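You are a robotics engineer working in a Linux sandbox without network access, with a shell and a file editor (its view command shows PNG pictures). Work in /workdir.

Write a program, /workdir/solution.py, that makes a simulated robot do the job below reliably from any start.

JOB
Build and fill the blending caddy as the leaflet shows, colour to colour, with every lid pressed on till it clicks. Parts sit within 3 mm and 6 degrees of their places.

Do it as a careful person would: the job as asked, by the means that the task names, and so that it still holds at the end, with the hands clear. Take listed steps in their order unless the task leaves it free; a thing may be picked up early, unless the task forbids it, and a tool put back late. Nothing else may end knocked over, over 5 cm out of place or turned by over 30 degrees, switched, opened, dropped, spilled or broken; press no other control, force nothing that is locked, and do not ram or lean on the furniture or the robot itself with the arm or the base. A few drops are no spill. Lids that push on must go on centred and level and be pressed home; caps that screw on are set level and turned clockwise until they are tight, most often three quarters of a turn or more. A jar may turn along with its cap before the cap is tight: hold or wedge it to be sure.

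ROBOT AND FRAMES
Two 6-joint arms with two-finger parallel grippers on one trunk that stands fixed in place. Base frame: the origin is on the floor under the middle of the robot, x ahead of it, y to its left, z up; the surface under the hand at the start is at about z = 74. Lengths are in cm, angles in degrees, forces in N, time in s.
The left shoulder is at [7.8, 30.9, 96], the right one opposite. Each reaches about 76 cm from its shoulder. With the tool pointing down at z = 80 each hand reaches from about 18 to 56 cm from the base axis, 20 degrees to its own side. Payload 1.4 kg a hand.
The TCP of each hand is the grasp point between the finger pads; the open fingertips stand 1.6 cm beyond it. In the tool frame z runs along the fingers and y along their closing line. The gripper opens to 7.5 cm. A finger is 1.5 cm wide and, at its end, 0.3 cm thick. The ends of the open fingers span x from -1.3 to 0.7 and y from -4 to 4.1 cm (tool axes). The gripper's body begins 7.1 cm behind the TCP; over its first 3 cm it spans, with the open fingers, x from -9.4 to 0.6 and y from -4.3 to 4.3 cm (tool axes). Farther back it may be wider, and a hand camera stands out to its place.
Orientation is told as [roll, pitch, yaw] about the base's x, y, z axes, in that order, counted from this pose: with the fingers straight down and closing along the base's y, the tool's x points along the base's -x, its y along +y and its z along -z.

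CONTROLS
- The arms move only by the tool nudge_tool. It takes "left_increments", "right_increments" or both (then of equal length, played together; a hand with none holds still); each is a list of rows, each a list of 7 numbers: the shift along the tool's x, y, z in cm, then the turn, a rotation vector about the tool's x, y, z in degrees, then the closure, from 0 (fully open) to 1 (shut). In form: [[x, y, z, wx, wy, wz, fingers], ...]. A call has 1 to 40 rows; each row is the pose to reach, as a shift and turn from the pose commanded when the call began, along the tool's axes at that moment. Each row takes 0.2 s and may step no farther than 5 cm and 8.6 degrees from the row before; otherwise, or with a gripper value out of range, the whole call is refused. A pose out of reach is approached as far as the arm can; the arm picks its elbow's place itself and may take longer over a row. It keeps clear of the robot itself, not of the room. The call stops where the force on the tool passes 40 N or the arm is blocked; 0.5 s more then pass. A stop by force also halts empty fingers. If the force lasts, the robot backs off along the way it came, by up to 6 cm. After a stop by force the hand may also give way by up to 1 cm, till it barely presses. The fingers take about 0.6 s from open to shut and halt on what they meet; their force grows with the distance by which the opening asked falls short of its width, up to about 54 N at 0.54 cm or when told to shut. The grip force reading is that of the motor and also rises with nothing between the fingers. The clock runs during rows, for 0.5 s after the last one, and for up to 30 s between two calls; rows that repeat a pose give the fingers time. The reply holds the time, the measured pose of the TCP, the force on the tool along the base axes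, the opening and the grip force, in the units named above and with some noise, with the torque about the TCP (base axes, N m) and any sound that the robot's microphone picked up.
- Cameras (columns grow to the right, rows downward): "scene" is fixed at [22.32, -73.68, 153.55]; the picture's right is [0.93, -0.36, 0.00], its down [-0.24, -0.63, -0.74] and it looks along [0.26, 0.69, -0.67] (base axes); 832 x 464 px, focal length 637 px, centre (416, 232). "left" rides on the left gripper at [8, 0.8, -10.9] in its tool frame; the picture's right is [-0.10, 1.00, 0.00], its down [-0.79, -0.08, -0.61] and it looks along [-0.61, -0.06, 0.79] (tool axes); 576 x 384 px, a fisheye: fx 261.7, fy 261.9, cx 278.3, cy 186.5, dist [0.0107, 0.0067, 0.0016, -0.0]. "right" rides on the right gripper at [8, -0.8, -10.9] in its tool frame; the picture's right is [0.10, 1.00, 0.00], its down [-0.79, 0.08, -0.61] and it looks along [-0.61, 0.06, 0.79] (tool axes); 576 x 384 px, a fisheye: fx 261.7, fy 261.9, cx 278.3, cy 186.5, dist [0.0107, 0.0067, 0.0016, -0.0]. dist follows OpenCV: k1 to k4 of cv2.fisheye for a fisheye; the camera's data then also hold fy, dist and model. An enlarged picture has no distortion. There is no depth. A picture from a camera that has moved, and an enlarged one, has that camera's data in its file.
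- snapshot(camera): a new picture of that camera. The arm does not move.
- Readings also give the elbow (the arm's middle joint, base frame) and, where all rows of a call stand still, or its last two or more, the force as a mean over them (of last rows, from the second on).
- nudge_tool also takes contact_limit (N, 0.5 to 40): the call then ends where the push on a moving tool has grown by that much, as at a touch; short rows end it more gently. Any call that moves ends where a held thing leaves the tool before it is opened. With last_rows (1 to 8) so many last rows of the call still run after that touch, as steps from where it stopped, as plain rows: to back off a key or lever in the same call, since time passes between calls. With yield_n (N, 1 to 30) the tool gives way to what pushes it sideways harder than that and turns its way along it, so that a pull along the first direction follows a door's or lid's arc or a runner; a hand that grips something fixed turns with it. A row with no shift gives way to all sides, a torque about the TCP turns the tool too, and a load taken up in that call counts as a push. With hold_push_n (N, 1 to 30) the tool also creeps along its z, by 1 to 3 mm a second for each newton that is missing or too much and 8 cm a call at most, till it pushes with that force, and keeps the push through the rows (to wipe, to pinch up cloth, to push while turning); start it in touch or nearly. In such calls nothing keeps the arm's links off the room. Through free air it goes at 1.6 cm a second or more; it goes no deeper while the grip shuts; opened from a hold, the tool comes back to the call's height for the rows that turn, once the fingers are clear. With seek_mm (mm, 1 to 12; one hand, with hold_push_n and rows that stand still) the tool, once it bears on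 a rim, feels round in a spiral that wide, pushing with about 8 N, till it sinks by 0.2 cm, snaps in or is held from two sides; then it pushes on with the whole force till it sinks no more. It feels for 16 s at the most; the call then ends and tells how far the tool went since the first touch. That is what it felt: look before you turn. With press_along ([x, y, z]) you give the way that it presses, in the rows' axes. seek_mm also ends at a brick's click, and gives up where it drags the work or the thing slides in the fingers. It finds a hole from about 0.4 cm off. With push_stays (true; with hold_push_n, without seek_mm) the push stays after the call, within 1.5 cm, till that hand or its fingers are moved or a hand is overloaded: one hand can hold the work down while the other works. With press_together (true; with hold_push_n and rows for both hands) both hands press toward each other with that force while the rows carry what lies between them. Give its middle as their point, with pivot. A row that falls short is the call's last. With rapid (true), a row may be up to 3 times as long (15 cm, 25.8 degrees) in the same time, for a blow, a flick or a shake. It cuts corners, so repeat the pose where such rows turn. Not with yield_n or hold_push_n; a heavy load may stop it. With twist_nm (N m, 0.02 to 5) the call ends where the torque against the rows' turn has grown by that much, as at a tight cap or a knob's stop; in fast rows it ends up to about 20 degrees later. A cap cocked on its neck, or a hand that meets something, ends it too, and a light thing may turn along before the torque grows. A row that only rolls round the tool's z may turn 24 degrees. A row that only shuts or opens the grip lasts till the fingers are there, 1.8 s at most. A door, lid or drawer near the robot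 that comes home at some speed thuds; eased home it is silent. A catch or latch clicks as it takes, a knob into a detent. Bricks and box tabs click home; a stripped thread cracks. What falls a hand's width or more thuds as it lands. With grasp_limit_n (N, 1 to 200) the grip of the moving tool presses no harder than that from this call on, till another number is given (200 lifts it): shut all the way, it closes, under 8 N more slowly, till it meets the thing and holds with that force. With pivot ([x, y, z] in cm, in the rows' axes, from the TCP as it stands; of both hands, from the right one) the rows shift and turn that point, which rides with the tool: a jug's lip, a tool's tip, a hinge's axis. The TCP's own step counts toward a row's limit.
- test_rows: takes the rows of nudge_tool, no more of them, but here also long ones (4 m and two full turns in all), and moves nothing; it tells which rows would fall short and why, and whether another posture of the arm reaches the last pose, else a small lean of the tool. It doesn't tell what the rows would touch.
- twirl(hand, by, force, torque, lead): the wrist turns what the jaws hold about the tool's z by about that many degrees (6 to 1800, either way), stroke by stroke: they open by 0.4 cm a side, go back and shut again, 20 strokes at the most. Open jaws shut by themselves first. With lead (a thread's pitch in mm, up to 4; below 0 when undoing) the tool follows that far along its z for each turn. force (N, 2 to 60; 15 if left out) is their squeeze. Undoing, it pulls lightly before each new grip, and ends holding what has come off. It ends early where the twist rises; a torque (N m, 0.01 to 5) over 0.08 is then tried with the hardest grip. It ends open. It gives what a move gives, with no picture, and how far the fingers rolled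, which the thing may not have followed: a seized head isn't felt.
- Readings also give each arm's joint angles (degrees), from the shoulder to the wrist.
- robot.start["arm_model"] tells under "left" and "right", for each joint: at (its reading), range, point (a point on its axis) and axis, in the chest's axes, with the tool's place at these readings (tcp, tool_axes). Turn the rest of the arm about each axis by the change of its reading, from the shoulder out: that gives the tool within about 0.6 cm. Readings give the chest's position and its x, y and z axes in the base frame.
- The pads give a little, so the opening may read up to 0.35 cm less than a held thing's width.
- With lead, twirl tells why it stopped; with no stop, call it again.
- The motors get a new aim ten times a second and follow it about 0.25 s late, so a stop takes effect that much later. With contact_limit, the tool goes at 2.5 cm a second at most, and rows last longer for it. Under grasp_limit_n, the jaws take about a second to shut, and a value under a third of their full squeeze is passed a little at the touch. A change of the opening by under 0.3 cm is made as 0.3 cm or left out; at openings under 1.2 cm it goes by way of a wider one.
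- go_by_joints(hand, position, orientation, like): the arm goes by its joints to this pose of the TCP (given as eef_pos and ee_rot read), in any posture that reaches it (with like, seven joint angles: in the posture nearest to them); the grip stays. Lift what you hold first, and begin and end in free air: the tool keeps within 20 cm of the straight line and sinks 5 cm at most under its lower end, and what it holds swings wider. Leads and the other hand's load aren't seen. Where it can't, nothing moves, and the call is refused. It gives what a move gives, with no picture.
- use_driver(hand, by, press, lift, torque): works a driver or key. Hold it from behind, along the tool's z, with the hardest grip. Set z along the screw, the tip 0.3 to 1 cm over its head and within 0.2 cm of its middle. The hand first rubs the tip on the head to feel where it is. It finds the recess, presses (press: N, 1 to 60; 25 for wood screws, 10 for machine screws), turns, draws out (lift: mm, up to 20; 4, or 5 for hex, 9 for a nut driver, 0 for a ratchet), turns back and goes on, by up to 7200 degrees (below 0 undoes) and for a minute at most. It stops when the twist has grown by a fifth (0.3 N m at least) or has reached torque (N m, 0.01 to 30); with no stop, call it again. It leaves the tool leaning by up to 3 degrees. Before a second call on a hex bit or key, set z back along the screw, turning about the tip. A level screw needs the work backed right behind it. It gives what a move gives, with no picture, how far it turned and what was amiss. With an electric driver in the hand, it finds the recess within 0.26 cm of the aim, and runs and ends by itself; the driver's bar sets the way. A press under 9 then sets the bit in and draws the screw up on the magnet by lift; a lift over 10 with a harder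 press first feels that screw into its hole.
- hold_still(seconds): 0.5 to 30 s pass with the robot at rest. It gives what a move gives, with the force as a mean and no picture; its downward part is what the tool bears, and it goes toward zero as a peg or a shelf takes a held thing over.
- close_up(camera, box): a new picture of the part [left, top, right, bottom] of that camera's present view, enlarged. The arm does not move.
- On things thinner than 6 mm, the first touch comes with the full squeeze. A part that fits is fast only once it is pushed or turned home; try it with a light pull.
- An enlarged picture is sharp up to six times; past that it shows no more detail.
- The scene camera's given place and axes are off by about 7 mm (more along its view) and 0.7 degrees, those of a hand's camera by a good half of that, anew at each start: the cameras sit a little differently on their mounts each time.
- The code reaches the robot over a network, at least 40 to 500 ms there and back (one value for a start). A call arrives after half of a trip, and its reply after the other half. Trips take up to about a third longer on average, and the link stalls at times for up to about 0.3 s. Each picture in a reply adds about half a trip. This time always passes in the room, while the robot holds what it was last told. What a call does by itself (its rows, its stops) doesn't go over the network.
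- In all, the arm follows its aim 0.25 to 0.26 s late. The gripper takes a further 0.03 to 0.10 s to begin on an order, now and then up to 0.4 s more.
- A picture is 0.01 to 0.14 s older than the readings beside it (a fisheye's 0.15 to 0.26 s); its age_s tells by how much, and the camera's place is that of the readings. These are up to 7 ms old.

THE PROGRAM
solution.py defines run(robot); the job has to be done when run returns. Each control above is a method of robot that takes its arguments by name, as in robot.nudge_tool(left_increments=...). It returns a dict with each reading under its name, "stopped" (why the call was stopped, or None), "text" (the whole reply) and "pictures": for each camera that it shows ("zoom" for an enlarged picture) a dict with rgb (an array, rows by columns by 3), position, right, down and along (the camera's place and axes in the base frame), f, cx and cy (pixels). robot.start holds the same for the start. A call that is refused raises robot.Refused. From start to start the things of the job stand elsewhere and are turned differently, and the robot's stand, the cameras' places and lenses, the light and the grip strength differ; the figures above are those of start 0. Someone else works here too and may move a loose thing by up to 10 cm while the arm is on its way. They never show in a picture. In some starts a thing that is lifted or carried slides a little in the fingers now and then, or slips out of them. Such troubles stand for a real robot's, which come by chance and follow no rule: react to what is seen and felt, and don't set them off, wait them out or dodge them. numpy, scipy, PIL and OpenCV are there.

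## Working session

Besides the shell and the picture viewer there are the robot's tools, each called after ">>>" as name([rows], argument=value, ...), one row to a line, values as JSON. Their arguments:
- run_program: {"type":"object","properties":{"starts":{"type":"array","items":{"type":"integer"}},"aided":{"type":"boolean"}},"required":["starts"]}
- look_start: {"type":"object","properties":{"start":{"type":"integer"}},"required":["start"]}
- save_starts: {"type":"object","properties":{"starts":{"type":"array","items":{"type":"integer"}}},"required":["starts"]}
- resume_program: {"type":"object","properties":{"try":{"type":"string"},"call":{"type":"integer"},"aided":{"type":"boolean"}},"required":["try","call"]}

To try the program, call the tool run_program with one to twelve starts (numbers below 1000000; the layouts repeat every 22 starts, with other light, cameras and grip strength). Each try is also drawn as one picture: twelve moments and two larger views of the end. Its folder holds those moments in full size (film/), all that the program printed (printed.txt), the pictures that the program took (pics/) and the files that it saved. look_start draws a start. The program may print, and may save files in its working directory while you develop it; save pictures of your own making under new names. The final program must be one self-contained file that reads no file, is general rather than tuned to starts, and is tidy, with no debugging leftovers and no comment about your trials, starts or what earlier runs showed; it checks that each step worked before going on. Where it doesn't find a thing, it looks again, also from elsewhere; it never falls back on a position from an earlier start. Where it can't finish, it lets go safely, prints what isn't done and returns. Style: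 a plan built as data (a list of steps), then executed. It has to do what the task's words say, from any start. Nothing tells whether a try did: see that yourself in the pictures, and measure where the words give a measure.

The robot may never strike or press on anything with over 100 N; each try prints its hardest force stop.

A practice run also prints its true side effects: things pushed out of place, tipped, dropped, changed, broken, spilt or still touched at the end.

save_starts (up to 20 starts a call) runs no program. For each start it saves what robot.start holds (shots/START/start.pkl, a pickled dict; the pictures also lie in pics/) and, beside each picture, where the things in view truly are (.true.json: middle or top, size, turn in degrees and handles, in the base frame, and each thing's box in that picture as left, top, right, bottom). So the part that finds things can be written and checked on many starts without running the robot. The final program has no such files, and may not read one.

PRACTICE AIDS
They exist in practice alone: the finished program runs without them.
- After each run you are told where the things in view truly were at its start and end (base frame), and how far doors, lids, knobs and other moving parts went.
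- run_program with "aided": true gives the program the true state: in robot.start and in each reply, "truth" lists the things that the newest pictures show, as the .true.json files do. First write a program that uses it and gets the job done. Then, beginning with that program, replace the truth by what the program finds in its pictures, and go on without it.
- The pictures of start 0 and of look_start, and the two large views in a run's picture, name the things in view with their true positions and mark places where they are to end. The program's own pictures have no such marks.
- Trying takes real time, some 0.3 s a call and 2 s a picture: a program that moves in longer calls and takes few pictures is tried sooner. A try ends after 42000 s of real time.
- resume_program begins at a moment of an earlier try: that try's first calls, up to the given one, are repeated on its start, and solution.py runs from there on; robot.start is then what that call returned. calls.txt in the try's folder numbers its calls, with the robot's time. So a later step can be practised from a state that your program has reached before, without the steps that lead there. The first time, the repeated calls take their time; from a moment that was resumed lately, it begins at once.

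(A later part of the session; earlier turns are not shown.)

```bash
cd /workdir; cp bak/solution_026.py solution.py; cat src/70_planner* 
```

```text
# ---------------------------------------------------------------- planning

CHANCE = np.random.default_rng(0)


@dataclass
class Grip:
    """A way to take a thing: the tool's pose in the thing's frame, and the gap before and after closing."""
    arm: Arm
    G: np.ndarray
    width: float
    opening: float
    cost: float
    out: np.ndarray = None  # the direction from which the hand comes and in which it leaves
    direct: bool = True     # the thing goes to its seat without being laid down on the way


@dataclass
class Place:
    T: np.ndarray
    cost: float


def cost_of(option):
    return option.cost


def turns_of(kind):
    return [pose(rot(Z * 2 * math.pi * k / kind.turns)) for k in range(kind.turns)]


def nearest_turn(kind, T, like):
    """Of the poses that look the same as T, the one that is nearest to another."""
    return min((T @ turn for turn in turns_of(kind)), key=lambda U: norm(between(U, like)[3:]))


def depth_of(tool, part):
    """How far the fingertips reach below the top of a part."""
    return apply(part.T, part.shape.points)[:, 2].max() - apply(tool, FINGERTIP)[:, 2].min()


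class Planner:
    """Judges poses and paths of a hand among the things that are there.

    Its margins grow with care; whim adds chance to its costs, so that a new try need not repeat a failed one.
    """

    def __init__(self, scene, without=(), care=1.0, whim=0.0):
        self.scene, self.ground, self.things = scene, scene.ground(), scene.things(without)
        self.care, self.whim = care, whim

    @staticmethod
    def leeway(arm, q, gap):
        """How far a posture keeps from the joints' stops and from the trunk, in usual margins."""
        hand = apply(chain(arm.root, q)[0], hand_shape(gap).points)
        return min(slack(q) / rad(3), (clearance(hand, TRUNK) + 0.3) / 0.6)

    def reaches(self, arm, q, gap):
        return slack(q) > 0 and self.leeway(arm, q, gap) > self.care

    def strain(self, arm, T, gap, lift):
        """How awkward it is to stand at T with this opening and to rise from there."""
        gap, postures = round(gap, 1), [arm.joints(T), arm.joints(raised(T, lift))]
        if not all(self.reaches(arm, q, gap) for q in postures):
            return math.inf
        hand = hand_shape(gap)
        clear = min(room(self.ground, hand, T) + 0.4, room(self.things, hand, T) + 0.3)
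        if clear < 0.3 * self.care:
            return math.inf
        return (0.4 * (rad(12) / min(map(slack, postures))) ** 2 + (0.45 / clear) ** 3 + 0.2 * postures[0][5] ** 2
                + (tilt_of(T @ pose(DOWN)) / rad(25)) ** 2 + self.whim * CHANCE.random())

    def grips(self, arm, part, lying):
        """The ways in which a hand can take a part that is lying at this pose."""
        for hold, turn in itertools.product(part.kind.pinches, turns_of(part.kind)):
            across = (lying @ turn)[:3, :3] @ hold.across
            if abs(across[2]) > 0.6:
                continue
            ahead = unit(np.cross(across, Z))
            frame = pose(np.c_[ahead, across, np.cross(ahead, across)], apply(lying @ turn, hold.middle))
            for pitch in rad(np.arange(-60, 61, 5)):
                grip = self.grip_at(arm, part, hold, frame, pitch)
                if grip.cost < math.inf:
                    yield replace(grip, G=inv(lying) @ grip.G)

    def grip_at(self, arm, part, hold, frame, pitch):
        """The best depth and opening for one pinch and one lean of the hand; its G is the pose in the room."""
        best = Grip(arm, None, hold.width, 0, math.inf)
        for higher, spare in itertools.product((0, 0.25, 0.35 * hold.bite), (1.4, 0.9, 0.6)):
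            T, opening = frame @ pinch(Z * (higher - hold.bite / 2), 0, pitch, hold.bite - higher), hold.width + spare
            if slack(arm.joints(T)) < 0:
                break
            cost = hold.cost + 0.4 / spare + 4 * higher
            cost += sum(40 * math.exp(-norm(between(T, U) * (0.5, 0.5, 3, 2, 2, 2))) for U in part.fumbles)
            if cost + 0.3 < best.cost:
                strain = self.strain(arm, T, opening, part.kind.entry + 2.5)
                cost += strain if strain < math.inf else 15 + self.strain(arm, T, opening, 0)
                best = min(best, Grip(arm, T, hold.width, opening, cost), key=cost_of)
        return best

    def way_out(self, part, grip):
        """Straight up, or else back along the fingers, if the hand and the part can leave that way."""
        T, gap = part.T @ grip.G, round(grip.opening, 1)
        hanging = part.kind is BLENDER and tilt_of(part.T) < 0.5
        movers = ((hand_shape(gap), T), (part.shape, part.T))
        for out, length in ((Z, part.kind.entry + 2.5), (-T[:3, 2], 6))[:1 if hanging else 2]:
            rooms = np.array([[room(self.things, shape, shift(out * k) @ U) for shape, U in movers] for k in range(7)])
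            free = part.middle[2] > LEVELS[-1] - 1 or (rooms > np.minimum(rooms[0], 0) - 0.25).all()
            if free and self.reaches(grip.arm, grip.arm.joints(shift(out * length) @ T), gap):
                return out
        return None

    def setting(self, arm, part, G, width):
        """The easiest way round in which a part held by G goes to its seat, in the base's frame."""
        options, lift = [], 0.25 * (part.kind is CUBE)
        grazing = max(0, 0.6 - unit(apply(G, arm.camera[:3, 3]) - part.centre)[2]) * (part.kind in (CUBE, LID))
        for turn in turns_of(part.kind):
            seat = self.scene.seat_of(part) @ turn
            T = raised(self.scene.base.T @ seat, lift) @ G
            options.append(Place(seat, self.strain(arm, T, width + 0.5, part.kind.entry + 2) + 40 * grazing ** 2))
        return min(options, key=cost_of)

    def staging(self, arm, part, G, width):
        """The easiest pose, as nearly upright as may be, in which a part held by G is laid on the table."""
        best = Place(None, math.inf)
        for (rest, berths), turn in itertools.product(self.berths(part), turns_of(part.kind)):
            drop = max(0, 0.1 - apply(rest @ turn @ G, hand_shape(round(width, 1)).points)[:, 2].min())
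            if drop > 0.9 / self.care or tilt_of(rest @ turn @ G @ pose(DOWN)) > rad(65):
                continue
            for berth in itertools.takewhile(lambda berth: berth.cost + 10 * drop + 2 < best.cost, berths):
                strain = self.strain(arm, raised(berth.T @ turn @ G, drop + 0.1), width + 0.6, 3)
                best = min(best, Place(berth.T @ turn, berth.cost + 10 * drop + strain), key=cost_of)
        return best

    @functools.lru_cache(1)
    def berths(self, part):
        """For each way of resting, the places where there is room for a part, the best first.

        On its side it is righted most easily when its top does not point away from the robot.
        As a last resort, a held part is put down just as it hangs in the hand.
        """
        seat, clearings, result = (self.scene.base.T @ part.seat)[:3, 3], self.scene.clearings(part), []
        rests = [(rest, 60 * (part.kind is BLENDER and tilt_of(rest) < 1.2)) for rest in part.rests()]
        if isinstance(part.carrier, Arm):
            rests.append((part.resting(DOWN @ part.local[:3, :3]), 200))
        for rest, risk in rests:
            tilt, places = tilt_of(rest), []
            for (spot, depth), yaw in itertools.product(clearings, range(0, 360, 30)):
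                T = flat(*spot, rad(yaw)) @ rest
                if depth[tuple(cell_of(apply(T, part.shape.points)).T)].min() > 0.8:
                    cost = tilt * (35 + 20 * max(0, T[0, 2] + 0.1) + 10 * CHANCE.random()) + risk
                    places.append(Place(T, cost + 0.1 * norm(spot - seat)))
            result.append((rest, sorted(places, key=cost_of)))
        return result

    def best_grip(self, arms, part):
        """The grip that takes a part most easily to its seat or to where it can be taken anew, if there is one.

        A part that was seen too deep in what bears it is reckoned to lie higher.
        """
        best, least = None, math.inf
        for higher in (0, 0.4, 0.8):
            lying = raised(part.T, higher)
            grips = sorted((grip for arm in arms for grip in self.grips(arm, part, lying)), key=cost_of)
            for direct, detour in ((True, 0), (False, 8 * (1 + part.regrips) ** 2)):
                sequel, known = self.setting if direct else self.staging, {}
                for grip in itertools.takewhile(lambda grip: grip.cost + detour < least, grips):
                    alike = (grip.arm.side, grip.width, *np.round(grip.G[2], 1))
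                    if alike not in known:
                        known[alike] = detour + sequel(grip.arm, part, grip.G, grip.width).cost
                    out = self.way_out(part, grip) if grip.cost + known[alike] < least else None
                    if out is not None:
                        best, least = replace(grip, out=out, direct=direct), grip.cost + known[alike]
            if best:
                break
        return best

    def pull(self, arms, part):
        """For a part that is hard to grip: an arm, a pose of its shut fingers on it, and a pull to a freer spot."""
        below, line = self.scene.below(part), part.middle + np.outer(np.arange(0, 5, 0.05), Z)
        top = line[part.touches(line, part.T)][-1] - 0.25 * Z
        least, pulls = min(0, room(below, part.shape, part.T)) - 0.1, []
        for length, bearing in itertools.product((2.5, 5), range(0, 360, 40)):
            pull = rot(Z * rad(bearing)) @ X * length
            free = all(room(below, part.shape, shift(pull * t) @ part.T) > least for t in (0.25, 0.5, 0.75, 1))
            if free and top[2] < TABLE + 6 and self.scene.table[tuple(cell_of(top + 1.5 * pull))]:
                costs = sorted(grip.cost for arm in arms for grip in self.grips(arm, part, shift(pull) @ part.T))
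                pulls += [(sum(costs[:5]) + 50 * max(0, 5 - len(costs)), pull)] if costs else []
        for _, pull in sorted(pulls, key=lambda option: option[0]):
            options = []
            for arm, yaw, pitch in itertools.product(arms, range(0, 360, 20), range(-60, 61, 10)):
                T = pinch(top + 0.6 * unit(pull), rad(yaw), rad(pitch), 0)
                options.append((self.strain(arm, T, 0, 0.8) + self.strain(arm, shift(pull) @ T, 0, 2), arm, T))
            cost, arm, T = min(options, key=lambda option: option[0])
            if cost < math.inf:
                return arm, T, pull
        raise Trouble(f"there is no way to take the {part.name}")

    def vantages(self, arms, point):
        """Postures in which a hand's camera looks down on a point, the easiest first and each from another side."""
        options, eyes = [], []
        for arm, yaw, pitch, height in itertools.product(arms, range(0, 360, 30), range(-45, 31, 15), (13, 18)):
            T = pinch(np.r_[point[:2], TABLE + 1], rad(yaw), rad(pitch), 0) @ shift(-Z * height)
            if room(self.things, hand_shape(OPEN), T) > 2.5:
                options.append((self.strain(arm, T, OPEN, 0) + 0.1 * height, arm, T))
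        for cost, arm, T in sorted(options, key=lambda option: option[0]):
            eye = apply(T, arm.camera[:3, 3])
            if cost < math.inf and all(norm(eye - other) > 11 for other in eyes):
                eyes.append(eye)
                yield arm, arm.joints(T)

    def way(self, arm, goal, load=None):
        """The postures of the lowest clear way to a goal posture."""
        gap = round(max(arm.gap, OPEN * (1 - arm.closure)), 1)
        moving = joined([(hand_shape(gap), np.eye(4))] + ([(load.shape, load.local)] if load else []))
        fixed = joined([(self.ground, np.eye(4)), (self.things, np.eye(4))])

        def over(q, height):
            T, out = raised(arm.pose_at(q), max(0, height - arm.pose_at(q)[2, 3])), rot(Z * q[0]) @ X
            tries = (arm.joints(shift(out * k) @ T) for k in sorted(range(-12, 9), key=abs))
            return next((p for p in tries if self.reaches(arm, p, gap)), q)

        def clear(q):
            """Near its ends, a way need not be much freer than they are."""
            T = arm.pose_at(q)
            need = min(1.5, *[end - 0.2 * abs(end) - 0.1 + 0.4 * norm(between(T, U)[:2]) for end, U in ends])
            return self.leeway(arm, q, gap) > tightest and room(fixed, moving, T) > need

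        ends = [(room(fixed, moving, T), T) for T in (arm.T, arm.pose_at(goal))]
        tightest = min(self.care, *[self.leeway(arm, q, gap) - 0.5 for q in (arm.q, goal)])
        lowest = min(arm.T[2, 3], arm.pose_at(goal)[2, 3])
        for rise, roundabout in itertools.product((0, 1.5, 3, 5, 7.5, 10, 13, 17, 22), (0, 1)):
            way = [arm.q, over(arm.q, lowest + rise), over(goal, lowest + rise), goal]
            if roundabout:
                middle = arm.pose_at((way[1] + way[2]) / 2)
                way.insert(2, over(arm.joints(shift((5, 0, 0)) @ middle), lowest + rise))
            legs = [(a, b) for a, b in zip(way, way[1:]) if norm(b - a) > 1e-3]
            if all(clear(q) for a, b in legs for q in arm.ramp(a, b, 1.5)):
                return [b for _, b in legs] or [goal]
        raise Trouble("there is no clear way for the arm")


def way_for_base(scene, roots, heading):
    """Poses along which to slide the base, keeping about its heading, until each arm reaches its share with ease."""
    depth = scene.vacant(scene.bare)
    rim = np.vstack([np.linspace(a, b, 14) for a, b, _ in Shape().sides((0, 0, 0), np.array((25.2, 13)))])
    shares = (np.array([(x, POCKET_ROW, 0) for x in (-2 * PITCH, 2 * PITCH)]),
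              np.array([(x, SLOT_ROW, 0) for x in (-SLOT_X, SLOT_X)]))
    start = np.r_[scene.base.T[:2, 3], yaw_of(scene.base.T)]

    def lay(points, places):
        c, s = np.cos(places[..., 2:]), np.sin(places[..., 2:])
        return np.stack([places[..., :1] + c * points[:, 0] - s * points[:, 1],
                         places[..., 1:2] + s * points[:, 0] + c * points[:, 1]], -1)

    def along(moves, count):
        t = np.linspace(0, 1, count + 1)[1:, None]
        return start + np.concatenate([moves[:, None, :3] * t, moves[:, None, :3] + moves[:, None, 3:] * t], 1)

    def cost(moves):
        places = along(moves, 8)
        cells = cell_of(lay(rim, places))
        squeezed = np.maximum(0, np.linspace(0.2, 2, 16) - depth[cells[..., 0], cells[..., 1]].min(2))
        total = 30 * (squeezed ** 2).sum(1) + 0.5 * norm(moves.reshape(-1, 2, 3) * (1, 1, 25), axis=2).sum(1)
        total += 20 * np.maximum(0, deg(np.abs(wrap(places[:, -1, 2] - heading))) - 20)
        for points, root in zip(shares, roots):
            points = lay(points, places[:, -1])
            total += (np.maximum(0, norm(points - root[:2], axis=2) - 45) ** 2).sum(1)
            total += (np.maximum(0, 28 - points[..., 0]) ** 2).sum(1)
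        return total

    random, sigma = np.random.default_rng(0), np.array([8, 4, 0.15] * 2)
    moves = np.vstack([np.zeros(6), random.normal((-6, 0, 0) * 2, sigma, (2500, 6))])
    for size in (0.4, 0.2, 0.1, 0.05):
        best = moves[np.argsort(cost(moves))[:20]]
        moves = np.vstack([best, np.repeat(best, 40, 0) + size * sigma * random.normal(size=(800, 6))])
    if cost(np.zeros((1, 6)))[0] < 1.3 * cost(best[:1])[0] + 40:
        return []
    return [flat(x, y, BASE_TOP, yaw) for x, y, yaw in along(best[:1], 6)[0]]
```

```bash
cd /workdir; cat src/75_hands* src/90_plan*
```

```text
# ---------------------------------------------------------------- looking

LOOKOUTS = rad([[25, 8, 84, 85, 0, 0], [10, 28, 65, 75, 0, 0], [-16, 28, 65, 75, 0, 0], [-42, 28, 65, 75, 0, 0],
                [-32, 10, 84, 83, 0, 0]])
WIDE_BOX, FINGER_BOX = (110, 0, 446, 260), (180, 90, 376, 286)


class Hands:
    """Both arms: how they get about, and what they find out with their cameras."""

    def __init__(self, robot):
        self.robot = robot
        self.arms = [Arm(robot, side) for side in ("left", "right")]
        self.scene = Scene()
        self.base = self.scene.base
        self.heading = 0.0
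        self.setbacks = 0

    def planner(self, without=(), care=1.0):
        return Planner(self.scene, without, care, whim=2.0 * self.setbacks)

    def load(self, arm):
        return next((part for part in self.scene.parts.values() if part.carrier is arm), None)

    def park(self, arm):
        if norm(arm.aim - arm.posture(REST)) > 0.1:
            arm.swing(self.planner(care=0.3).way(arm, arm.posture(REST), self.load(arm)))

    def travel(self, arm, q):
        self.park(self.arms[arm is self.arms[0]])
        load = self.load(arm)
        arm.swing(self.planner(care=0.3).way(arm, q, load), pace=2.5 if load else 3.5, rest=3)

    def check_hold(self, arm):
        part = self.load(arm)
        if part and arm.gap < 0.45:
            part.lose()
            raise Trouble(f"the {part.name} has slipped from the hand")

    def back_off(self):
        """After a setback: lifts the hands clear, and gives up the place of whatever has left them."""
        for arm in self.arms:
            with contextlib.suppress(Trouble):
                arm.play([arm.aim] * 4)
            with contextlib.suppress(Trouble):
                self.check_hold(arm)
            if arm.T[2, 3] < TABLE + 18:
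                with contextlib.suppress(Trouble):
                    arm.glide(raised(arm.T, 2 + (self.load(arm).kind.entry if self.load(arm) else 1)), lead=0)

    # ------------------------------------------------------------ from afar

    def sweep(self):
        """Wide views of the whole table, each with the arm that took it."""
        views = []
        for arm in self.arms:
            for q in LOOKOUTS + rad(CHANCE.normal(size=LOOKOUTS.shape) * (4, 1, 1, 0, 2, 8)) * min(self.setbacks, 1):
                arm.swing([arm.posture(q)], rest=3)
                views.append((arm, arm.enlarge(WIDE_BOX)))
                if arm.mount_share < 0.9 and q[0] < 0:
                    self.find_fingers(arm)
            arm.swing([arm.posture(REST)])
        return views

    @staticmethod
    def find_fingers(arm):
        """Measures how the camera sits on the hand."""
        view = arm.enlarge(FINGER_BOX)
        view.T, view.eye, view.covers = view.held_at, view.held_at[:3, 3], []
        found = fit(view, fingers_shape(view.gap), np.eye(4), spread(0.4, 0.4, 0.25, 0.25))
        if found.good() and found.share > arm.mount_share:
            arm.mount, arm.mount_share = inv(found.T), found.share

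    def find_base(self, view):
        """The best fit of the caddy anywhere in a view."""
        mounted = [part for part in self.scene.parts.values() if part.carrier is self.base]
        solids, caddy = self.scene.blockers(mounted + [self.base]), self.scene.caddy()
        fits = [fit(view, caddy, T, spread(0.8, 1.5, 3, 4), solids)
                for T in candidates(view, self.base.shape, shift(Z * BASE_TOP), GRID.reshape(-1, 3), 3)]
        return max(fits, key=lambda found: found.count, default=Fit(None))

    def calibrate(self, views):
        """Finds the offsets of the joints that make all views agree on one level base."""
        records = []
        for arm, view in views:
            found = self.find_base(arm.place(view))
            if found.good(0.75, 150):
                doubt = 4 * np.linalg.inv(found.information + 1e-6 * np.eye(6)) + spread(0.1, 0.1, 0.25, 0.25) ** 2
                records.append((arm, view, inv(view.T) @ found.T, np.linalg.cholesky(np.linalg.inv(doubt)).T))
                self.base.put(found.T)
        if len({arm.side for arm, *_ in records}) < 2:
            raise Trouble("the base was not seen from both hands")

        def misses(x):
            self.arms[0].offsets, self.arms[1].offsets = x[:6], x[6:12]
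            self.base.put(flat(x[12], x[13], BASE_TOP, x[14]))
            return np.concatenate([x[:12] / rad(2)] + [
                weight @ between(arm.pose_at(view.q) @ arm.mount @ view.held_at @ seen, self.base.T)
                for arm, view, seen, weight in records])

        first = np.r_[np.zeros(12), self.base.T[:2, 3], yaw_of(self.base.T)]
        misses(least_squares(misses, first, loss="soft_l1", f_scale=2).x)

    def survey(self):
        for arm in self.arms:
            arm.swing([arm.posture(REST)])
        views = self.sweep()
        if not all(arm.mount_share for arm in self.arms):
            raise Trouble("the fingers are not seen clearly")
        self.calibrate(views)
        self.heading = yaw_of(self.base.T)
        views = [arm.place(view) for arm, view in views]
        self.scene.chart(views)
        self.scene.spot_all(views)

    def overlook(self, point, radius, count):
        """Views of the table round a point from several sides, each taken with an empty hand."""
        arms = [arm for arm in self.arms if not self.load(arm)]
        for arm, q in itertools.islice(self.planner().vantages(arms, point), count):
            self.travel(arm, q)
            yield arm.look(corners((2 * radius, 2 * radius, 0), (*point[:2], MAT)))

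    def look_all_over(self):
        for arm in self.arms:
            self.park(arm)
        return [view for _, view in self.sweep()]

    def search(self, part):
        """Looks for a part round the place where it last was, and then wherever its colour shows."""
        def places():
            if part.last is not None:
                yield part.last, 14
            yield from ((point, 6) for point in self.scene.hints(part, self.look_all_over()))

        for point, radius in places():
            best = Fit(None)
            for view in self.overlook(point, radius, 3):
                best = max(best, self.scene.recognise(part, view, point, radius), key=evidence)
                if best.good(0.85, 150):
                    break
            if evidence(best) > 52:
                return part.put(best.T)
        raise Trouble(f"the {part.name} is not to be found")

    def search_base(self):
        """Looks for the base, if it has gone missing."""
        def views():
            yield from self.overlook(self.base.last, 20, 2)
            yield from self.look_all_over()

        if self.base.last is None:
            return
        for view in views():
            found = self.find_base(view)
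            if found.good(0.65, 120):
                self.base.last = None
                return self.base.put(levelled(found.T, BASE_TOP))
        raise Trouble("the base is not to be found")

    # ------------------------------------------------------------ from near by

    def see_caddy(self, view, first, without=(), awaited=None):
        """Fits the caddy to a view: the first from this side, or one that follows it."""
        others = [part for part in (*map(self.load, self.arms), *without) if part]
        solids = [solid for part in others + self.scene.loose() for solid in placed(part.shape.solids, part.T)]
        guess = levelled(self.base.T, BASE_TOP) if first else self.base.T
        caddy = self.scene.caddy(without, awaited)
        sigmas = (spread(0.15, 0.15, 0.4, 0.4), spread(0.6, 0.4, 1, 1.5), spread(1.2, 0.5, 1.5, 4),
                  hinged(view.T[:3, :3], guess[:3, 3] - view.eye) @ spread(0.7, 0.7, 3, 2))
        best = Fit(None)
        for sigma in sigmas[1:] if first else sigmas[:2]:
            found = fit(view, caddy, guess, sigma, solids)
            best = found if found.share > best.share + 0.05 else best
            if best.good(0.72):
                break
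        if not best.good(0.6 if first else 0.5):
            self.base.last = self.base.middle
            raise Trouble("the base is not where it was")
        self.base.put(best.T)

    def see_whole_caddy(self, arm, without=()):
        self.see_caddy(arm.look(apply(self.base.T, self.base.shape.points)), True, without)

    def see_held(self, view, part):
        """Fits a held part, which may have slid or swung between the fingers; says whether it is seen."""
        arm, solids, before = part.carrier, self.scene.blockers(), part.T
        closing, pads = arm.T[:3, 1], apply(arm.T, Z)
        self.check_hold(arm)

        def tried(view, T, slide, swing):
            sigma = hinged(arm.T[:3, :3], T[:3, 3] - pads) * (slide, 0.08, slide, rad(1), rad(swing), rad(1))
            found = fit(view, part.shape, T, sigma, solids, glare=0.3)
            found.share *= clearance(apply(inv(found.T) @ arm.T, BETWEEN_PADS), part.shape.solids) < 0.15
            return found

        best = tried(view, before, 0.15, 2)
        if not best.good(0.85, 20):
            best = max(best, tried(view, before, 0.5, 10), key=merit)
        if not best.good(0.8, 20):
            wide = arm.look(part.surroundings(4))
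            other = max((tried(wide, raised(turned(before, closing * rad(swing), pads), -slide), 0.5, 8)
                         for swing in range(-90, 91, 15) for slide in (0, 1.2)), key=merit)
            if merit(other) > merit(tried(wide, best.T, 0.15, 2)) + 0.05:
                best = other
        if best.good(0.62, 20):
            part.put(nearest_turn(part.kind, best.T, before), arm)
        if apart(before, part.T) > 1.5:
            raise Trouble(f"the {part.name} has shifted in the hand")
        return best.good(0.62, 20)

    def see_loose(self, view, part):
        """Fits a loose part to a near view; says whether it is there."""
        solids = self.scene.blockers([part])
        sigma = spread(0.5, 0.3, 4 if part.kind in (CUBE, LID) else 1.2, 2 if part.kind is RAIL else 6)
        best = fit(view, part.shape, part.T, sigma, solids)
        if not best.good(0.7 if part.kind in (BLENDER, UPRIGHT) else 0.85):
            best = max(best, self.scene.recognise(part, view, part.middle, 3.5), key=evidence)
        if best.good(0.62, 45):
            part.put(nearest_turn(part.kind, fit(view, part.shape, best.T, 0.5 * sigma, solids, False).T, part.T))
        return best.good(0.62, 45)

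    def see_neighbours(self, view, part):
        for other in self.scene.loose([part]):
            if other.kind is not RAIL and norm(other.middle - part.middle) < 9 and view.shows(other.middle)[0]:
                found = fit(view, other.shape, other.T, spread(0.6, 0.3, 3, 6), self.scene.blockers([other]))
                if found.good(0.8, 40):
                    other.put(found.T)

    def see_seated(self, view, part):
        """Fits a part that has been set on the caddy; gives the fit and how far it is from its seat."""
        self.see_caddy(view, False, [part])
        solids, seat = self.scene.blockers([part]), self.base.T @ self.scene.seat_of(part)
        steps = hinged(np.eye(3), part.T[:3, 3] - part.middle)
        found = fit(view, part.shape, part.T, steps @ spread(0.12, 0.15, 1.5, 1.5), solids, glare=0.2)
        if not found.good(0.85):
            loose = fit(view, part.shape, part.T, steps @ spread(0.3, 0.4, 6, 4), solids, glare=0.2)
            found = loose if loose.share > found.share + 0.1 else found
        found.T = nearest_turn(part.kind, found.T, seat)
        return found, between(seat, found.T) * (1, 1, 1, 1, 1, part.kind is not BLENDER)


# ---------------------------------------------------------------- the plan

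@dataclass(frozen=True)
class Step:
    words: str
    action: object
    arguments: tuple = ()
    tries: int = 12


PLAN = [
    Step("find the parts", Builder.survey, tries=3),
    Step("draw the base within reach", Builder.draw_base, tries=2),
    *[Step(f"set the {colour} ink cube in its pocket", Builder.fit_in, (f"{colour} cube",)) for colour in COLOURS],
    *[Step(f"press the {colour} lid on", Builder.fit_in, (f"{colour} lid",)) for colour in COLOURS],
    *[Step(f"stand the {nth} upright in its slot", Builder.fit_in, (f"{nth} upright",)) for nth in ("first", "second")],
    Step("lay the rail on the uprights", Builder.fit_in, ("rail",)),
    *[Step(f"hang the {colour} blender in the rail", Builder.fit_in, (f"{colour} blender",)) for colour in COLOURS],
    Step("look the caddy over", Builder.check_caddy, tries=4),
]
LAST_STEP = Step("take the hands clear", Builder.stand_clear, tries=4)


def perform(builder, step):
    """Tries a step until it has worked; says whether it has."""
    for setbacks in range(step.tries):
        builder.setbacks = setbacks
        try:
            step.action(builder, *step.arguments)
            return True
        except (Trouble, builder.robot.Refused, ValueError) as trouble:
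            print(f"Trying to {step.words}: {trouble}.")
            builder.back_off()
    return False


def run(robot):
    builder, left = Builder(robot), list(PLAN)
    while left and perform(builder, left[0]):
        left.pop(0)
    if not perform(builder, LAST_STEP):
        left.append(LAST_STEP)
    print("Not done: " + "; ".join(step.words for step in left) if left else "Done: the caddy is built and filled.")
```

```bash
cd /workdir; cat src/80_builder*
```

```text
# ---------------------------------------------------------------- doing the job

class Builder(Hands):
    """The steps of the job. Each can be begun again after a setback."""

    def draw_base(self):
        """Slides the base to where the arms reach all of it with ease, as far as that can be done."""
        for _ in range(4):
            self.search_base()
            way = way_for_base(self.scene, [arm.root for arm in self.arms], self.heading)
            if not way:
                return
            try:
                self.drag(way)
            except Trouble as trouble:
                print(f"Sliding the base: {trouble}.")
                self.base.last = self.base.middle
                self.back_off()

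    def drag(self, way):
        """Pinches the base in two of its pockets, takes some of its weight and slides it along."""
        planner, options = self.planner(), []
        for arm, x, yaw, pitch in itertools.product(self.arms, (-PITCH, 0, PITCH), (1, -1), range(-30, 31, 10)):
            G = pinch(np.array((x, POCKET_ROW, -0.5)), yaw * math.pi / 2, rad(pitch), 0.5)
            strains = [planner.strain(arm, raised(T @ G, 1), 7.0, 2) for T in [self.base.T] + way[1::2]]
            count = int(np.isfinite(np.cumsum(strains)).sum())
            if count > 1:
                options.append((np.mean(strains[:count]) + abs(x) - 5 * count, arm, G, 2 * count - 2))
        if not options:
            raise Trouble("no hand reaches the base")
        _, arm, G, count = min(options, key=lambda option: option[0])
        arm.open_to(7.0)
        self.travel(arm, arm.joints(raised(self.base.T @ G, 3)))
        self.see_whole_caddy(arm)
        self.close_in(arm, self.base.T @ G, 0.9 * Z)
        hold = inv(levelled(self.base.T, BASE_TOP)) @ arm.T
        try:
            arm.grip(2 * PITCH - 3.43, 54)
            start = arm.T
            for T in [levelled(self.base.T, BASE_TOP)] * 2 + way[:count] + way[count - 1:count]:
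                height = min(arm.T[2, 3] + 0.03 * (arm.force[2] + 4.5), start[2, 3] + 0.3)
                arm.glide(raised(T @ hold, height - start[2, 3]), 0.5, 1)
            arm.glide(arm.T, lead=0)
        finally:
            self.base.put(levelled(arm.T @ inv(hold), BASE_TOP))
            arm.open_to(6.2)
        arm.glide(raised(arm.T, 3.5), lead=0)
        self.see_whole_caddy(arm)

    @staticmethod
    def close_in(arm, T, away):
        """Brings open fingers round a thing from this far away."""
        arm.glide(shift(away) @ T)
        arm.settle(shift(away) @ T, Z, 0.12)
        arm.glide(T, 0.5, contact_limit=12)
        arm.settle(T, Z, 0.07, 2)

    def fit_in(self, name):
        """Brings a part to its seat from wherever it is, and makes sure of it there."""
        part = self.scene.parts[name]
        self.search_base()
        if part.carrier in self.arms and self.setbacks % (6 if part.kind is BLENDER else 2) == 0:
            self.lay_down(part)
        for _ in range(5):
            if part.local is None:
                self.search(part)
            direct = part.carrier is not None or self.pick(part).direct
            if part.carrier is self.base:
                self.review(part)
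            elif direct and self.setting(part).cost < math.inf:
                self.insert(part)
            else:
                self.lay_down(part)
            if part.carrier is self.base and part.kind is LID and not part.fast:
                self.press(part)
            if part.fast:
                return
        raise Trouble(f"the {name} is not in its place")

    def pick(self, part):
        """Takes up a loose part; gives the grip."""
        for _ in range(4):
            grip, before = self.planner([part]).best_grip(self.arms, part), part.T
            if grip is None or len(part.fumbles) > 2:
                self.draw_out(part)
                raise Trouble(f"the {part.name} lay where it could not be gripped")
            arm, T = grip.arm, part.T @ grip.G
            arm.open_to(grip.opening)
            depth = depth_of(T, part) if grip.out is Z else 3.5
            self.travel(arm, arm.joints(shift(grip.out * (depth + 1.5)) @ T))
            view = arm.look(part.surroundings(4))
            if not self.see_loose(view, part):
                part.lose()
                raise Trouble(f"the {part.name} is not where it was")
            self.see_neighbours(view, part)
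            clear = room(self.scene.things([part]), hand_shape(round(grip.opening, 1)), part.T @ grip.G)
            if apart(before, part.T) < 1.5 and clear > 0.1:
                break
        try:
            self.close_in(arm, part.T @ grip.G, grip.out * (depth + 0.5))
            arm.grip(grip.width, part.kind.squeeze)
        except Trouble:
            part.fumbles.append(part.T @ grip.G)
            arm.open_to(grip.opening)
            arm.glide(shift(grip.out * depth) @ arm.T, lead=0)
            raise
        part.local, part.carrier, part.fumbles = inv(grip.G), arm, []
        arm.glide(shift(grip.out * (part.kind.entry + 1.2 if grip.out is Z else 6)) @ arm.T, 0.6)
        if not self.see_held(arm.look(part.surroundings(0.5)), part):
            raise Trouble(f"the {part.name} is not seen in the hand")
        return grip

    def draw_out(self, part):
        """Has a part looked for anew; where looking does not help, first slides it away under the fingertips."""
        fumbled, part.fumbles = part.fumbles, []
        try:
            if fumbled or self.setbacks % 2:
                arm, T, pull = self.planner([part], 0.5).pull(self.arms, part)
                G = inv(part.T) @ T
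                arm.open_to(0)
                self.travel(arm, arm.joints(shift(pull + 2.5 * Z) @ T))
                if self.see_loose(arm.look(part.surroundings(4)), part):
                    arm.glide(raised(part.T @ G, 0.7))
                    arm.settle(raised(part.T @ G, 0.7), 1.6 * Z, 0.15)
                    self.lower(arm, part.T @ G, 0, 2.5)
                    arm.glide(shift(pull) @ arm.T, 0.4)
                    arm.glide(raised(arm.T, 2), lead=0)
        finally:
            part.lose()

    def setting(self, part):
        return Planner(self.scene, care=0.4).setting(part.carrier, part, inv(part.local), part.carrier.gap)

    def line_up(self, part, seat):
        """Measures the held part and its place in one picture."""
        around = apply(self.base.T @ seat, corners((8, 8, 0), Z * part.kind.entry))
        view = part.carrier.look(np.vstack([apply(part.T, part.shape.points), around]))
        if not self.see_held(view, part):
            raise Trouble(f"the {part.name} is not seen in the hand")
        self.see_caddy(view, False, awaited=part)
        if self.setting(part).cost == math.inf:
            raise Trouble(f"the {part.name} cannot be set in as it is held")

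    def insert(self, part):
        """Lines a held part up with its seat and lowers it; where it meets a rim, lifts it and lines it up anew."""
        arm, entry, seat = part.carrier, part.kind.entry, self.setting(part).T

        def above(height, aside=(0, 0, 0)):
            return raised(self.base.T @ shift(aside) @ seat, height) @ inv(part.local)

        self.travel(arm, arm.joints(above(entry + 1.8)))
        self.see_whole_caddy(arm)
        self.line_up(part, seat)
        arm.heard = ""
        for peck in range(8):
            arm.glide(above(entry + 0.45), lead=1 if peck == 0 else 0, contact_limit=22)
            arm.settle(above(entry + 0.45), part.local[:3, 3], 0.1)
            self.line_up(part, seat)
            aside = rot(Z * 2.4 * peck) @ X * 0.05 * (peck > 2)
            arm.glide(above(entry + 0.2, aside), contact_limit=22)
            arm.settle(above(entry + 0.2, aside), part.local[:3, 3], 0.04, 5)
            if self.lower(arm, above(0, aside), entry, 4.5 + 0.5 * peck) < 0.55 * entry:
                break
        else:
            raise Trouble(f"the {part.name} does not go in")
        self.check_hold(arm)
        self.let_go(part, self.base.T @ seat, self.base)
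        part.fast = part.kind is LID and "snap" in arm.heard
        self.inspect(arm, part)

    @staticmethod
    def lower(arm, T, entry, force):
        """Lowers the tool towards T until something bears it; gives the height above T at which that is."""
        rest, before = arm.force[2], math.inf
        for _ in range(24):
            height, push = between(T, arm.T)[2], arm.force[2] - rest
            if push > force and (before - height < 0.1 or push > 2 * force) or height < -0.8:
                break
            step = 0.2 if height > entry - 0.4 else np.clip(0.5 * height, 0.2, 0.8)
            arm.glide(raised(T, height - step), 0.4, 3)
            before = height
        return height

    @staticmethod
    def let_go(part, T, carrier=None):
        arm = part.carrier
        arm.glide(arm.T, lead=0.3)
        part.put(T, carrier)
        arm.open_to(arm.gap + 0.7)
        arm.glide(raised(arm.T, max(3, depth_of(arm.T, part) + 1.5)), lead=0)

    def lay_down(self, part):
        """Lays a held part on a clear spot, from where it can be taken anew."""
        arm = part.carrier
        T = self.planner(care=0.4).staging(arm, part, inv(part.local), arm.gap).T
        if T is None:
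            raise Trouble(f"there is no room to lay the {part.name} down")
        self.travel(arm, arm.joints(raised(T @ inv(part.local), 2.5)))
        self.see_held(arm.look(part.surroundings(0.5)), part)
        arm.glide(raised(T @ inv(part.local), 1.4))
        arm.settle(raised(T @ inv(part.local), 1.4), part.local[:3, 3], 0.15)
        self.lower(arm, T @ inv(part.local), 0, 3.5)
        self.let_go(part, T)
        part.regrips += 1

    def inspect(self, arm, part):
        """Checks that a part sits in its place; one that does not counts as loose again."""
        view = arm.look(part.surroundings(3.5))
        found, miss = self.see_seated(view, part)
        if not found.good():
            part.lose()
            raise Trouble(f"the {part.name} is not seen in its place")
        if norm(miss[:2]) > 0.28 or miss[2] > 0.32 + 0.1 * (part.kind is LID) or norm(miss[3:]) > rad(5):
            part.fast = False
            part.put(found.T)
            raise Trouble(f"the {part.name} sits awry")
        T = nearest_turn(part.kind, self.base.T @ self.scene.seat_of(part), found.T)
        if part.kind is not LID:
            sigma = spread(0.15 if part.kind is BLENDER else 0.04, 0.015, 0.1, 0.3 if part.kind is RAIL else 1)
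            T = fit(view, part.shape, T, sigma, self.scene.blockers([part]), glare=0.2).T
        part.local = levelled(inv(self.base.T) @ T, part.seat[2, 3])
        part.fast |= part.kind is not LID

    def review(self, part):
        """Goes back to a part on the caddy to inspect it."""
        arms = [arm for arm in self.arms if not self.load(arm)]
        for arm, q in itertools.islice(self.planner().vantages(arms, part.middle), 1):
            self.travel(arm, q)
            self.see_whole_caddy(arm, [part])
            self.inspect(arm, part)

    def press(self, part):
        """Presses on the middle of a lid with the shut fingers until it clicks."""
        planner, options = self.planner([part]), []
        for arm, yaw, pitch in itertools.product(self.arms, range(0, 360, 30), range(-30, 31, 10)):
            G = pinch(Z * 1.1, rad(yaw), rad(pitch), 0)
            q = arm.joints(part.T @ G)
            effort = np.abs(arm.torques(q, Z * 25)[3:]).max() ** 2 + 0.5 * norm(q - arm.q)
            options.append((planner.strain(arm, raised(part.T @ G, 0.7), 0.0, 2) + effort, arm, G))
        cost, arm, G = min(options, key=lambda option: option[0])
        if cost == math.inf:
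            raise Trouble(f"no hand reaches the {part.name}")
        arm.open_to(0)
        self.travel(arm, arm.joints(raised(part.T @ G, 2.5)))
        self.see_whole_caddy(arm, [part])
        self.inspect(arm, part)
        arm.glide(raised(part.T @ G, 0.6))
        arm.settle(raised(part.T @ G, 0.6), 1.6 * Z, 0.08)
        rest, arm.heard = arm.force[2], ""
        self.lower(arm, part.T @ G, 0, 3)
        for _ in range(8):
            if "snap" in arm.heard or arm.force[2] - rest > 30:
                break
            arm.play([arm.aim + arm.torques(arm.q, -Z * 5) / STIFFNESS * t for t in (0.5, 1, 1, 1)])
        part.fast = "snap" in arm.heard
        arm.glide(raised(arm.T, 2.5), lead=0)
        if not part.fast:
            raise Trouble(f"the {part.name} has not clicked")

    def check_caddy(self):
        """Looks the finished caddy over, and sees again to any part that does not show in its place."""
        doubtful = {part for part in self.scene.parts.values() if not part.fast}
        if not doubtful:
            self.search_base()
            doubtful = set(self.scene.parts.values())
            for x in (-PITCH, PITCH):
                for view in self.overlook(apply(self.base.T, X * x), 14, 1):
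                    self.see_caddy(view, True)
                    doubtful -= {part for part in doubtful if self.shows_seated(view, part)}
        for part in self.scene.parts.values():
            if part in doubtful:
                self.fit_in(part.name)

    def shows_seated(self, view, part):
        """Whether what is to be seen of a part lies where it should."""
        found = fit(view, part.shape, part.T, spread(0.08, 0.08, 1, 1), self.scene.blockers([part]))
        return found.good(0.6, 10) or part.kind is CUBE

    def stand_clear(self):
        """Lays down whatever is still held and takes the hands away."""
        for arm in self.arms:
            if self.load(arm):
                self.lay_down(self.load(arm))
        for arm in self.arms:
            self.park(arm)
```

```bash
cd /workdir; ls runs | tail -20; cat dev/hook.py | head -150; sed -n 1,80p runs/027_start47/printed.txt | cut -c1-220
```

```text
025_start29
025_start30
025_start32
025_start33
025_start36
025_start37
026_start16
026_start17
026_start18
026_start19
026_start20
026_start21
026_start45
026_start46
026_start47
026_start49
026_start50
026_start53
027_start18
027_start47

# ================= development hook =================
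import pickle, time, os, traceback
np.set_printoptions(precision=2,suppress=True,linewidth=200)
_log=open('log.txt','w'); _print=print
def print(*a,**k):
    k.pop('flush',0); _print(*a,**k,file=_log,flush=True)
    if str(a[0]).startswith(('Not done','Done') if D.quiet else ('Trying','Sliding','Not done','Done')): _print(*a)
class D: n=0; fits=[]; truth=None; B=None; t0=time.time(); views=[]; keep=True
def mm(s): return '[%s|%s]'%(' '.join('%.1f'%(10*x) for x in s[:3]),' '.join('%.1f'%deg(x) for x in s[3:]))
_fit=fit
def fit(view,shape,guess,sigma,solids=(),*a,**k):
    f=_fit(view,shape,guess,sigma,solids,*a,**k); view.last=(shape,f,solids); return f
def _draw(view):
    im=np.clip(255*(np.maximum(view.image,0)/max(0.5,np.percentile(view.image,99)))**0.75,0,255).astype('u1')[:,:,::-1].copy()
    for shape,f,solids in view.shown:
        idx,P,px,*_=visible_edges(view,shape,f.T,solids); hit=dict(zip(f.debug[0],f.debug[4])) if hasattr(f,'debug') else {}
        for i,p in zip(idx,px): cv2.circle(im,(int(p[0]*8),int(p[1]*8)),8,(0,255,0) if hit.get(i,0)>0.5 else (0,0,255),-1,cv2.LINE_AA,3)
    cv2.imwrite('v%03d.jpg'%view.n,im,[1,88])
_enl=Arm.enlarge
def enlarge(self,box):
    rb=self.robot; box_=box
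    class R:
        def close_up(s,**k):
            r=rb.close_up(**k); D.truth=r.get('truth'); D.pic=r['pictures']['zoom']; return r
    self.robot=R()
    try: v=_enl(self,box)
    finally: self.robot=rb
    D.n+=1; v.n=D.n; v.shown=[]; v.side=self.side
    if D.keep:
        p=dict(D.pic); p['rgb']=cv2.imencode('.jpg',p['rgb'],[1,97])[1]
        pickle.dump(dict(pic=p,side=self.side,white=self.white,T=v.T,tool=self.T,q=v.q,gap=v.gap,truth=D.truth,state=_state()),open('v%03d.pkl'%D.n,'wb'))
    return v
def _state():
    B=D.B; return dict(base=B.base.local,parts={k:(p.local,getattr(p.carrier,'side',None) or (p.carrier and 'base')) for k,p in B.scene.parts.items()},
        trays=[(s.vertices,T) for s,T in B.scene.trays],rack=[(s.vertices,T) for s,T in B.scene.rack],arms={a.side:(a.offsets,a.mount,a.root) for a in B.arms})
Arm.enlarge=enlarge
def _see(name):
    old=getattr(Builder,name)
    def new(self,view,*a,**k):
        p=self.base if name=='see_caddy' else a[0]; T0=p.T; view.last=None
        try: return old(self,view,*a,**k)
        finally:
            if view.last and p.local is not None:
                shape,f,solids=view.last
                if name=='see_seated': return_=None
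                view.shown.append(view.last); _draw(view); s=between(T0,f.T if name=='see_seated' else p.T)
                if name=='see_held' and p.carrier is not None: R=p.carrier.T[:3,:3]; s=np.r_[R.T@s[:3],R.T@s[3:]]
                print(f'    v{view.n} {name[4:]} {f.share:.2f}/{f.count:.0f} {mm(s)}')
    setattr(Builder,name,new)
for _n in('see_caddy','see_held','see_loose'): _see(_n)
_rec=Scene.recognise
def recognise(self,part,view,*a):
    t=time.process_time(); f=_rec(self,part,view,*a)
    if hasattr(f,'debug'): view.shown.append((part.shape,f,self.blockers([part]))); _draw(view)
    print(f'    v{view.n} recognise {part.name} {f.share:.2f}/{f.count:.0f} at',apply(f.T,part.centre),'tilt %.0f'%deg(tilt_of(f.T)),'cpu %.1f'%(time.process_time()-t),true_abs(part)); return f
Scene.recognise=recognise
def true_name(part):
    w=part.name.split(); return 'tool rail' if w[0]=='rail' else 'wooden upright' if w[1]=='upright' else w[0]+' '+{'cube':'ink cube','lid':'lid','blender':'mini blender'}[w[1]]
def true_abs(part): return ' '.join(f"TRUE {t['centre']} tilt {t['tilt']}" for t in D.truth or () if t['name']==true_name(part))
def true_rel(part):
    if not D.truth: return ''
    nm=true_name(part)
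    b=[t for t in D.truth if t['name']=='caddy base']; c=[t for t in D.truth if t['name']==nm]
    if not b or not c: return ''
    B=flat(*b[0]['centre'][:2],76,rad(b[0]['yaw'])); o=[]
    for t in c: o.append((apply(inv(B),t['centre'])-part.seat[:3,3]-Z*t['size'][2]/2,t))
    d,t=min(o,key=lambda e:norm(e[0])); return f" TRUE {10*d} yaw {(t['yaw']-b[0]['yaw']+45)%90-45:.0f} tilt {t['tilt']}"
_lu=Builder.line_up
def line_up(self,part,seat):
    _lu(self,part,seat); print('   line',mm(between(seat,inv(self.base.T)@part.T)),true_rel(part))
Builder.line_up=line_up
_ss=Builder.see_seated
def see_seated(self,view,part):
    r=_ss(self,view,part); view.shown.append((part.shape,r[0],self.scene.blockers([part]))); _draw(view); print(f'   v{view.n} seated',f'{r[0].share:.2f}/{r[0].count:.0f}',mm(r[1]),true_rel(part)); return r
Builder.see_seated=see_seated
_lo=Builder.lower
def lower(arm,T,entry,force):
    h=_lo(arm,T,entry,force); print('   lower %.2f of %.2f'%(h,entry),mm(between(T,arm.T)),'F',arm.force.round(1)); return h
Builder.lower=staticmethod(lower)
_play=Arm.play
def play(self,path,**o):
    try: _play(self,path,**o)
    except Trouble as e: print('   !play',e); raise
    finally:
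        extra=[l for l in self.reply['text'].split('\n') if l.startswith('heard')]
        if extra: print('   heard',extra,'F',self.force.round(1))
        if D.verbose and D.verbose(): print('      .',len(path),self.T[:3,3],'lead',deg(self.aim-self.q).round(1),'F',self.force.round(1),'gap',self.gap)
Arm.play=play
def _in(*names):
    import sys; f=sys._getframe()
    while f:
        if f.f_code.co_name in names: return True
        f=f.f_back
D.verbose=None
def _step(name):
    old=getattr(Builder,name)
    def new(self,*a,**k):
        D.B=self; print(f'{name} {getattr(a[0],"name","") if a else ""} t={max(x.reply["t"] for x in self.arms):.0f} real={time.time()-D.t0:.0f} cpu={time.process_time():.0f}',flush=True); return old(self,*a,**k)
    setattr(Builder,name,new)
for _n in('draw_out','drag','pick','insert','press','search','lay_down','review','look_all_over'): _step(_n)
_bg=Planner.best_grip
def best_grip(self,*a,**k):
    t=time.process_time(); g=_bg(self,*a,**k)
    if g is None: print('   no grip',a[1].T[:3,3],'tilt %.0f'%deg(tilt_of(a[1].T)),'cpu %.1f'%(time.process_time()-t)); return g
    print(f'   grip {"" if g.direct else "REGRIP "}set {self.setting(g.arm,a[1],g.G,g.width).cost:.1f} cpu {time.process_time()-t:.1f} {g.arm.side} pitch {-deg(tilt_of(g.G@pose(DOWN)))*np.sign(g.G[2,0]):.0f} width {g.width} open {g.opening:.1f} cost {g.cost:.1f} at',a[1].T[:3,3],'tilt %.0f'%deg(tilt_of(a[1].T))); return g
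Planner.best_grip=best_grip
_init=Builder.__init__
def init(self,robot): D.B=self; _init(self,robot)
Builder.__init__=init
D.drop=0; D.dropped=set(); D.quiet=False
_swing=Arm.swing
def swing(self,postures,pace=3.5,rest=2):
    p=D.B.load(self) if hasattr(D.B,'scene') else None
    if not hasattr(D,'rng'): D.rng=np.random.default_rng(int(abs(self.robot.start['left_eef_pos'][0])*100)+getattr(D,'seed',0))
    if p and p.name not in D.dropped and _in('insert'):
        D.dropped.add(p.name)
        if D.rng.random()<D.drop*(2 if p.kind in(UPRIGHT,RAIL) else 1):
            path=[]
            for q in postures: path+=self.ramp(path[-1] if path else self.aim,q,pace)
            k=int(D.rng.integers(1,len(path)+1)); self.play(path[:k])
            self.closure=max(0,1-(self.gap+1.5)/OPEN); self.play((path[k:]+path[-1:]*3)[:2]); self.play([self.aim]*3); self.closure=1.0
            print('DROP',p.name,'from',p.middle,'at',k,'of',len(path))
            raise Trouble('TEST DROP')
    return _swing(self,postures,pace,rest)
Arm.swing=swing
_perform=perform
def perform(builder,step):
    ok=_perform(builder,step)
    if not ok: print('Not done STEP',step.words)
    return ok
_run=run
def run(robot):
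    try: _run(robot)
    except Exception: print('CRASH',traceback.format_exc()); raise
    print('END t=%.0f real=%.0f cpu=%.0f'%(max(a.reply['t'] for a in D.B.arms),time.time()-D.t0,time.process_time()))
Done: the caddy is built and filled.
```

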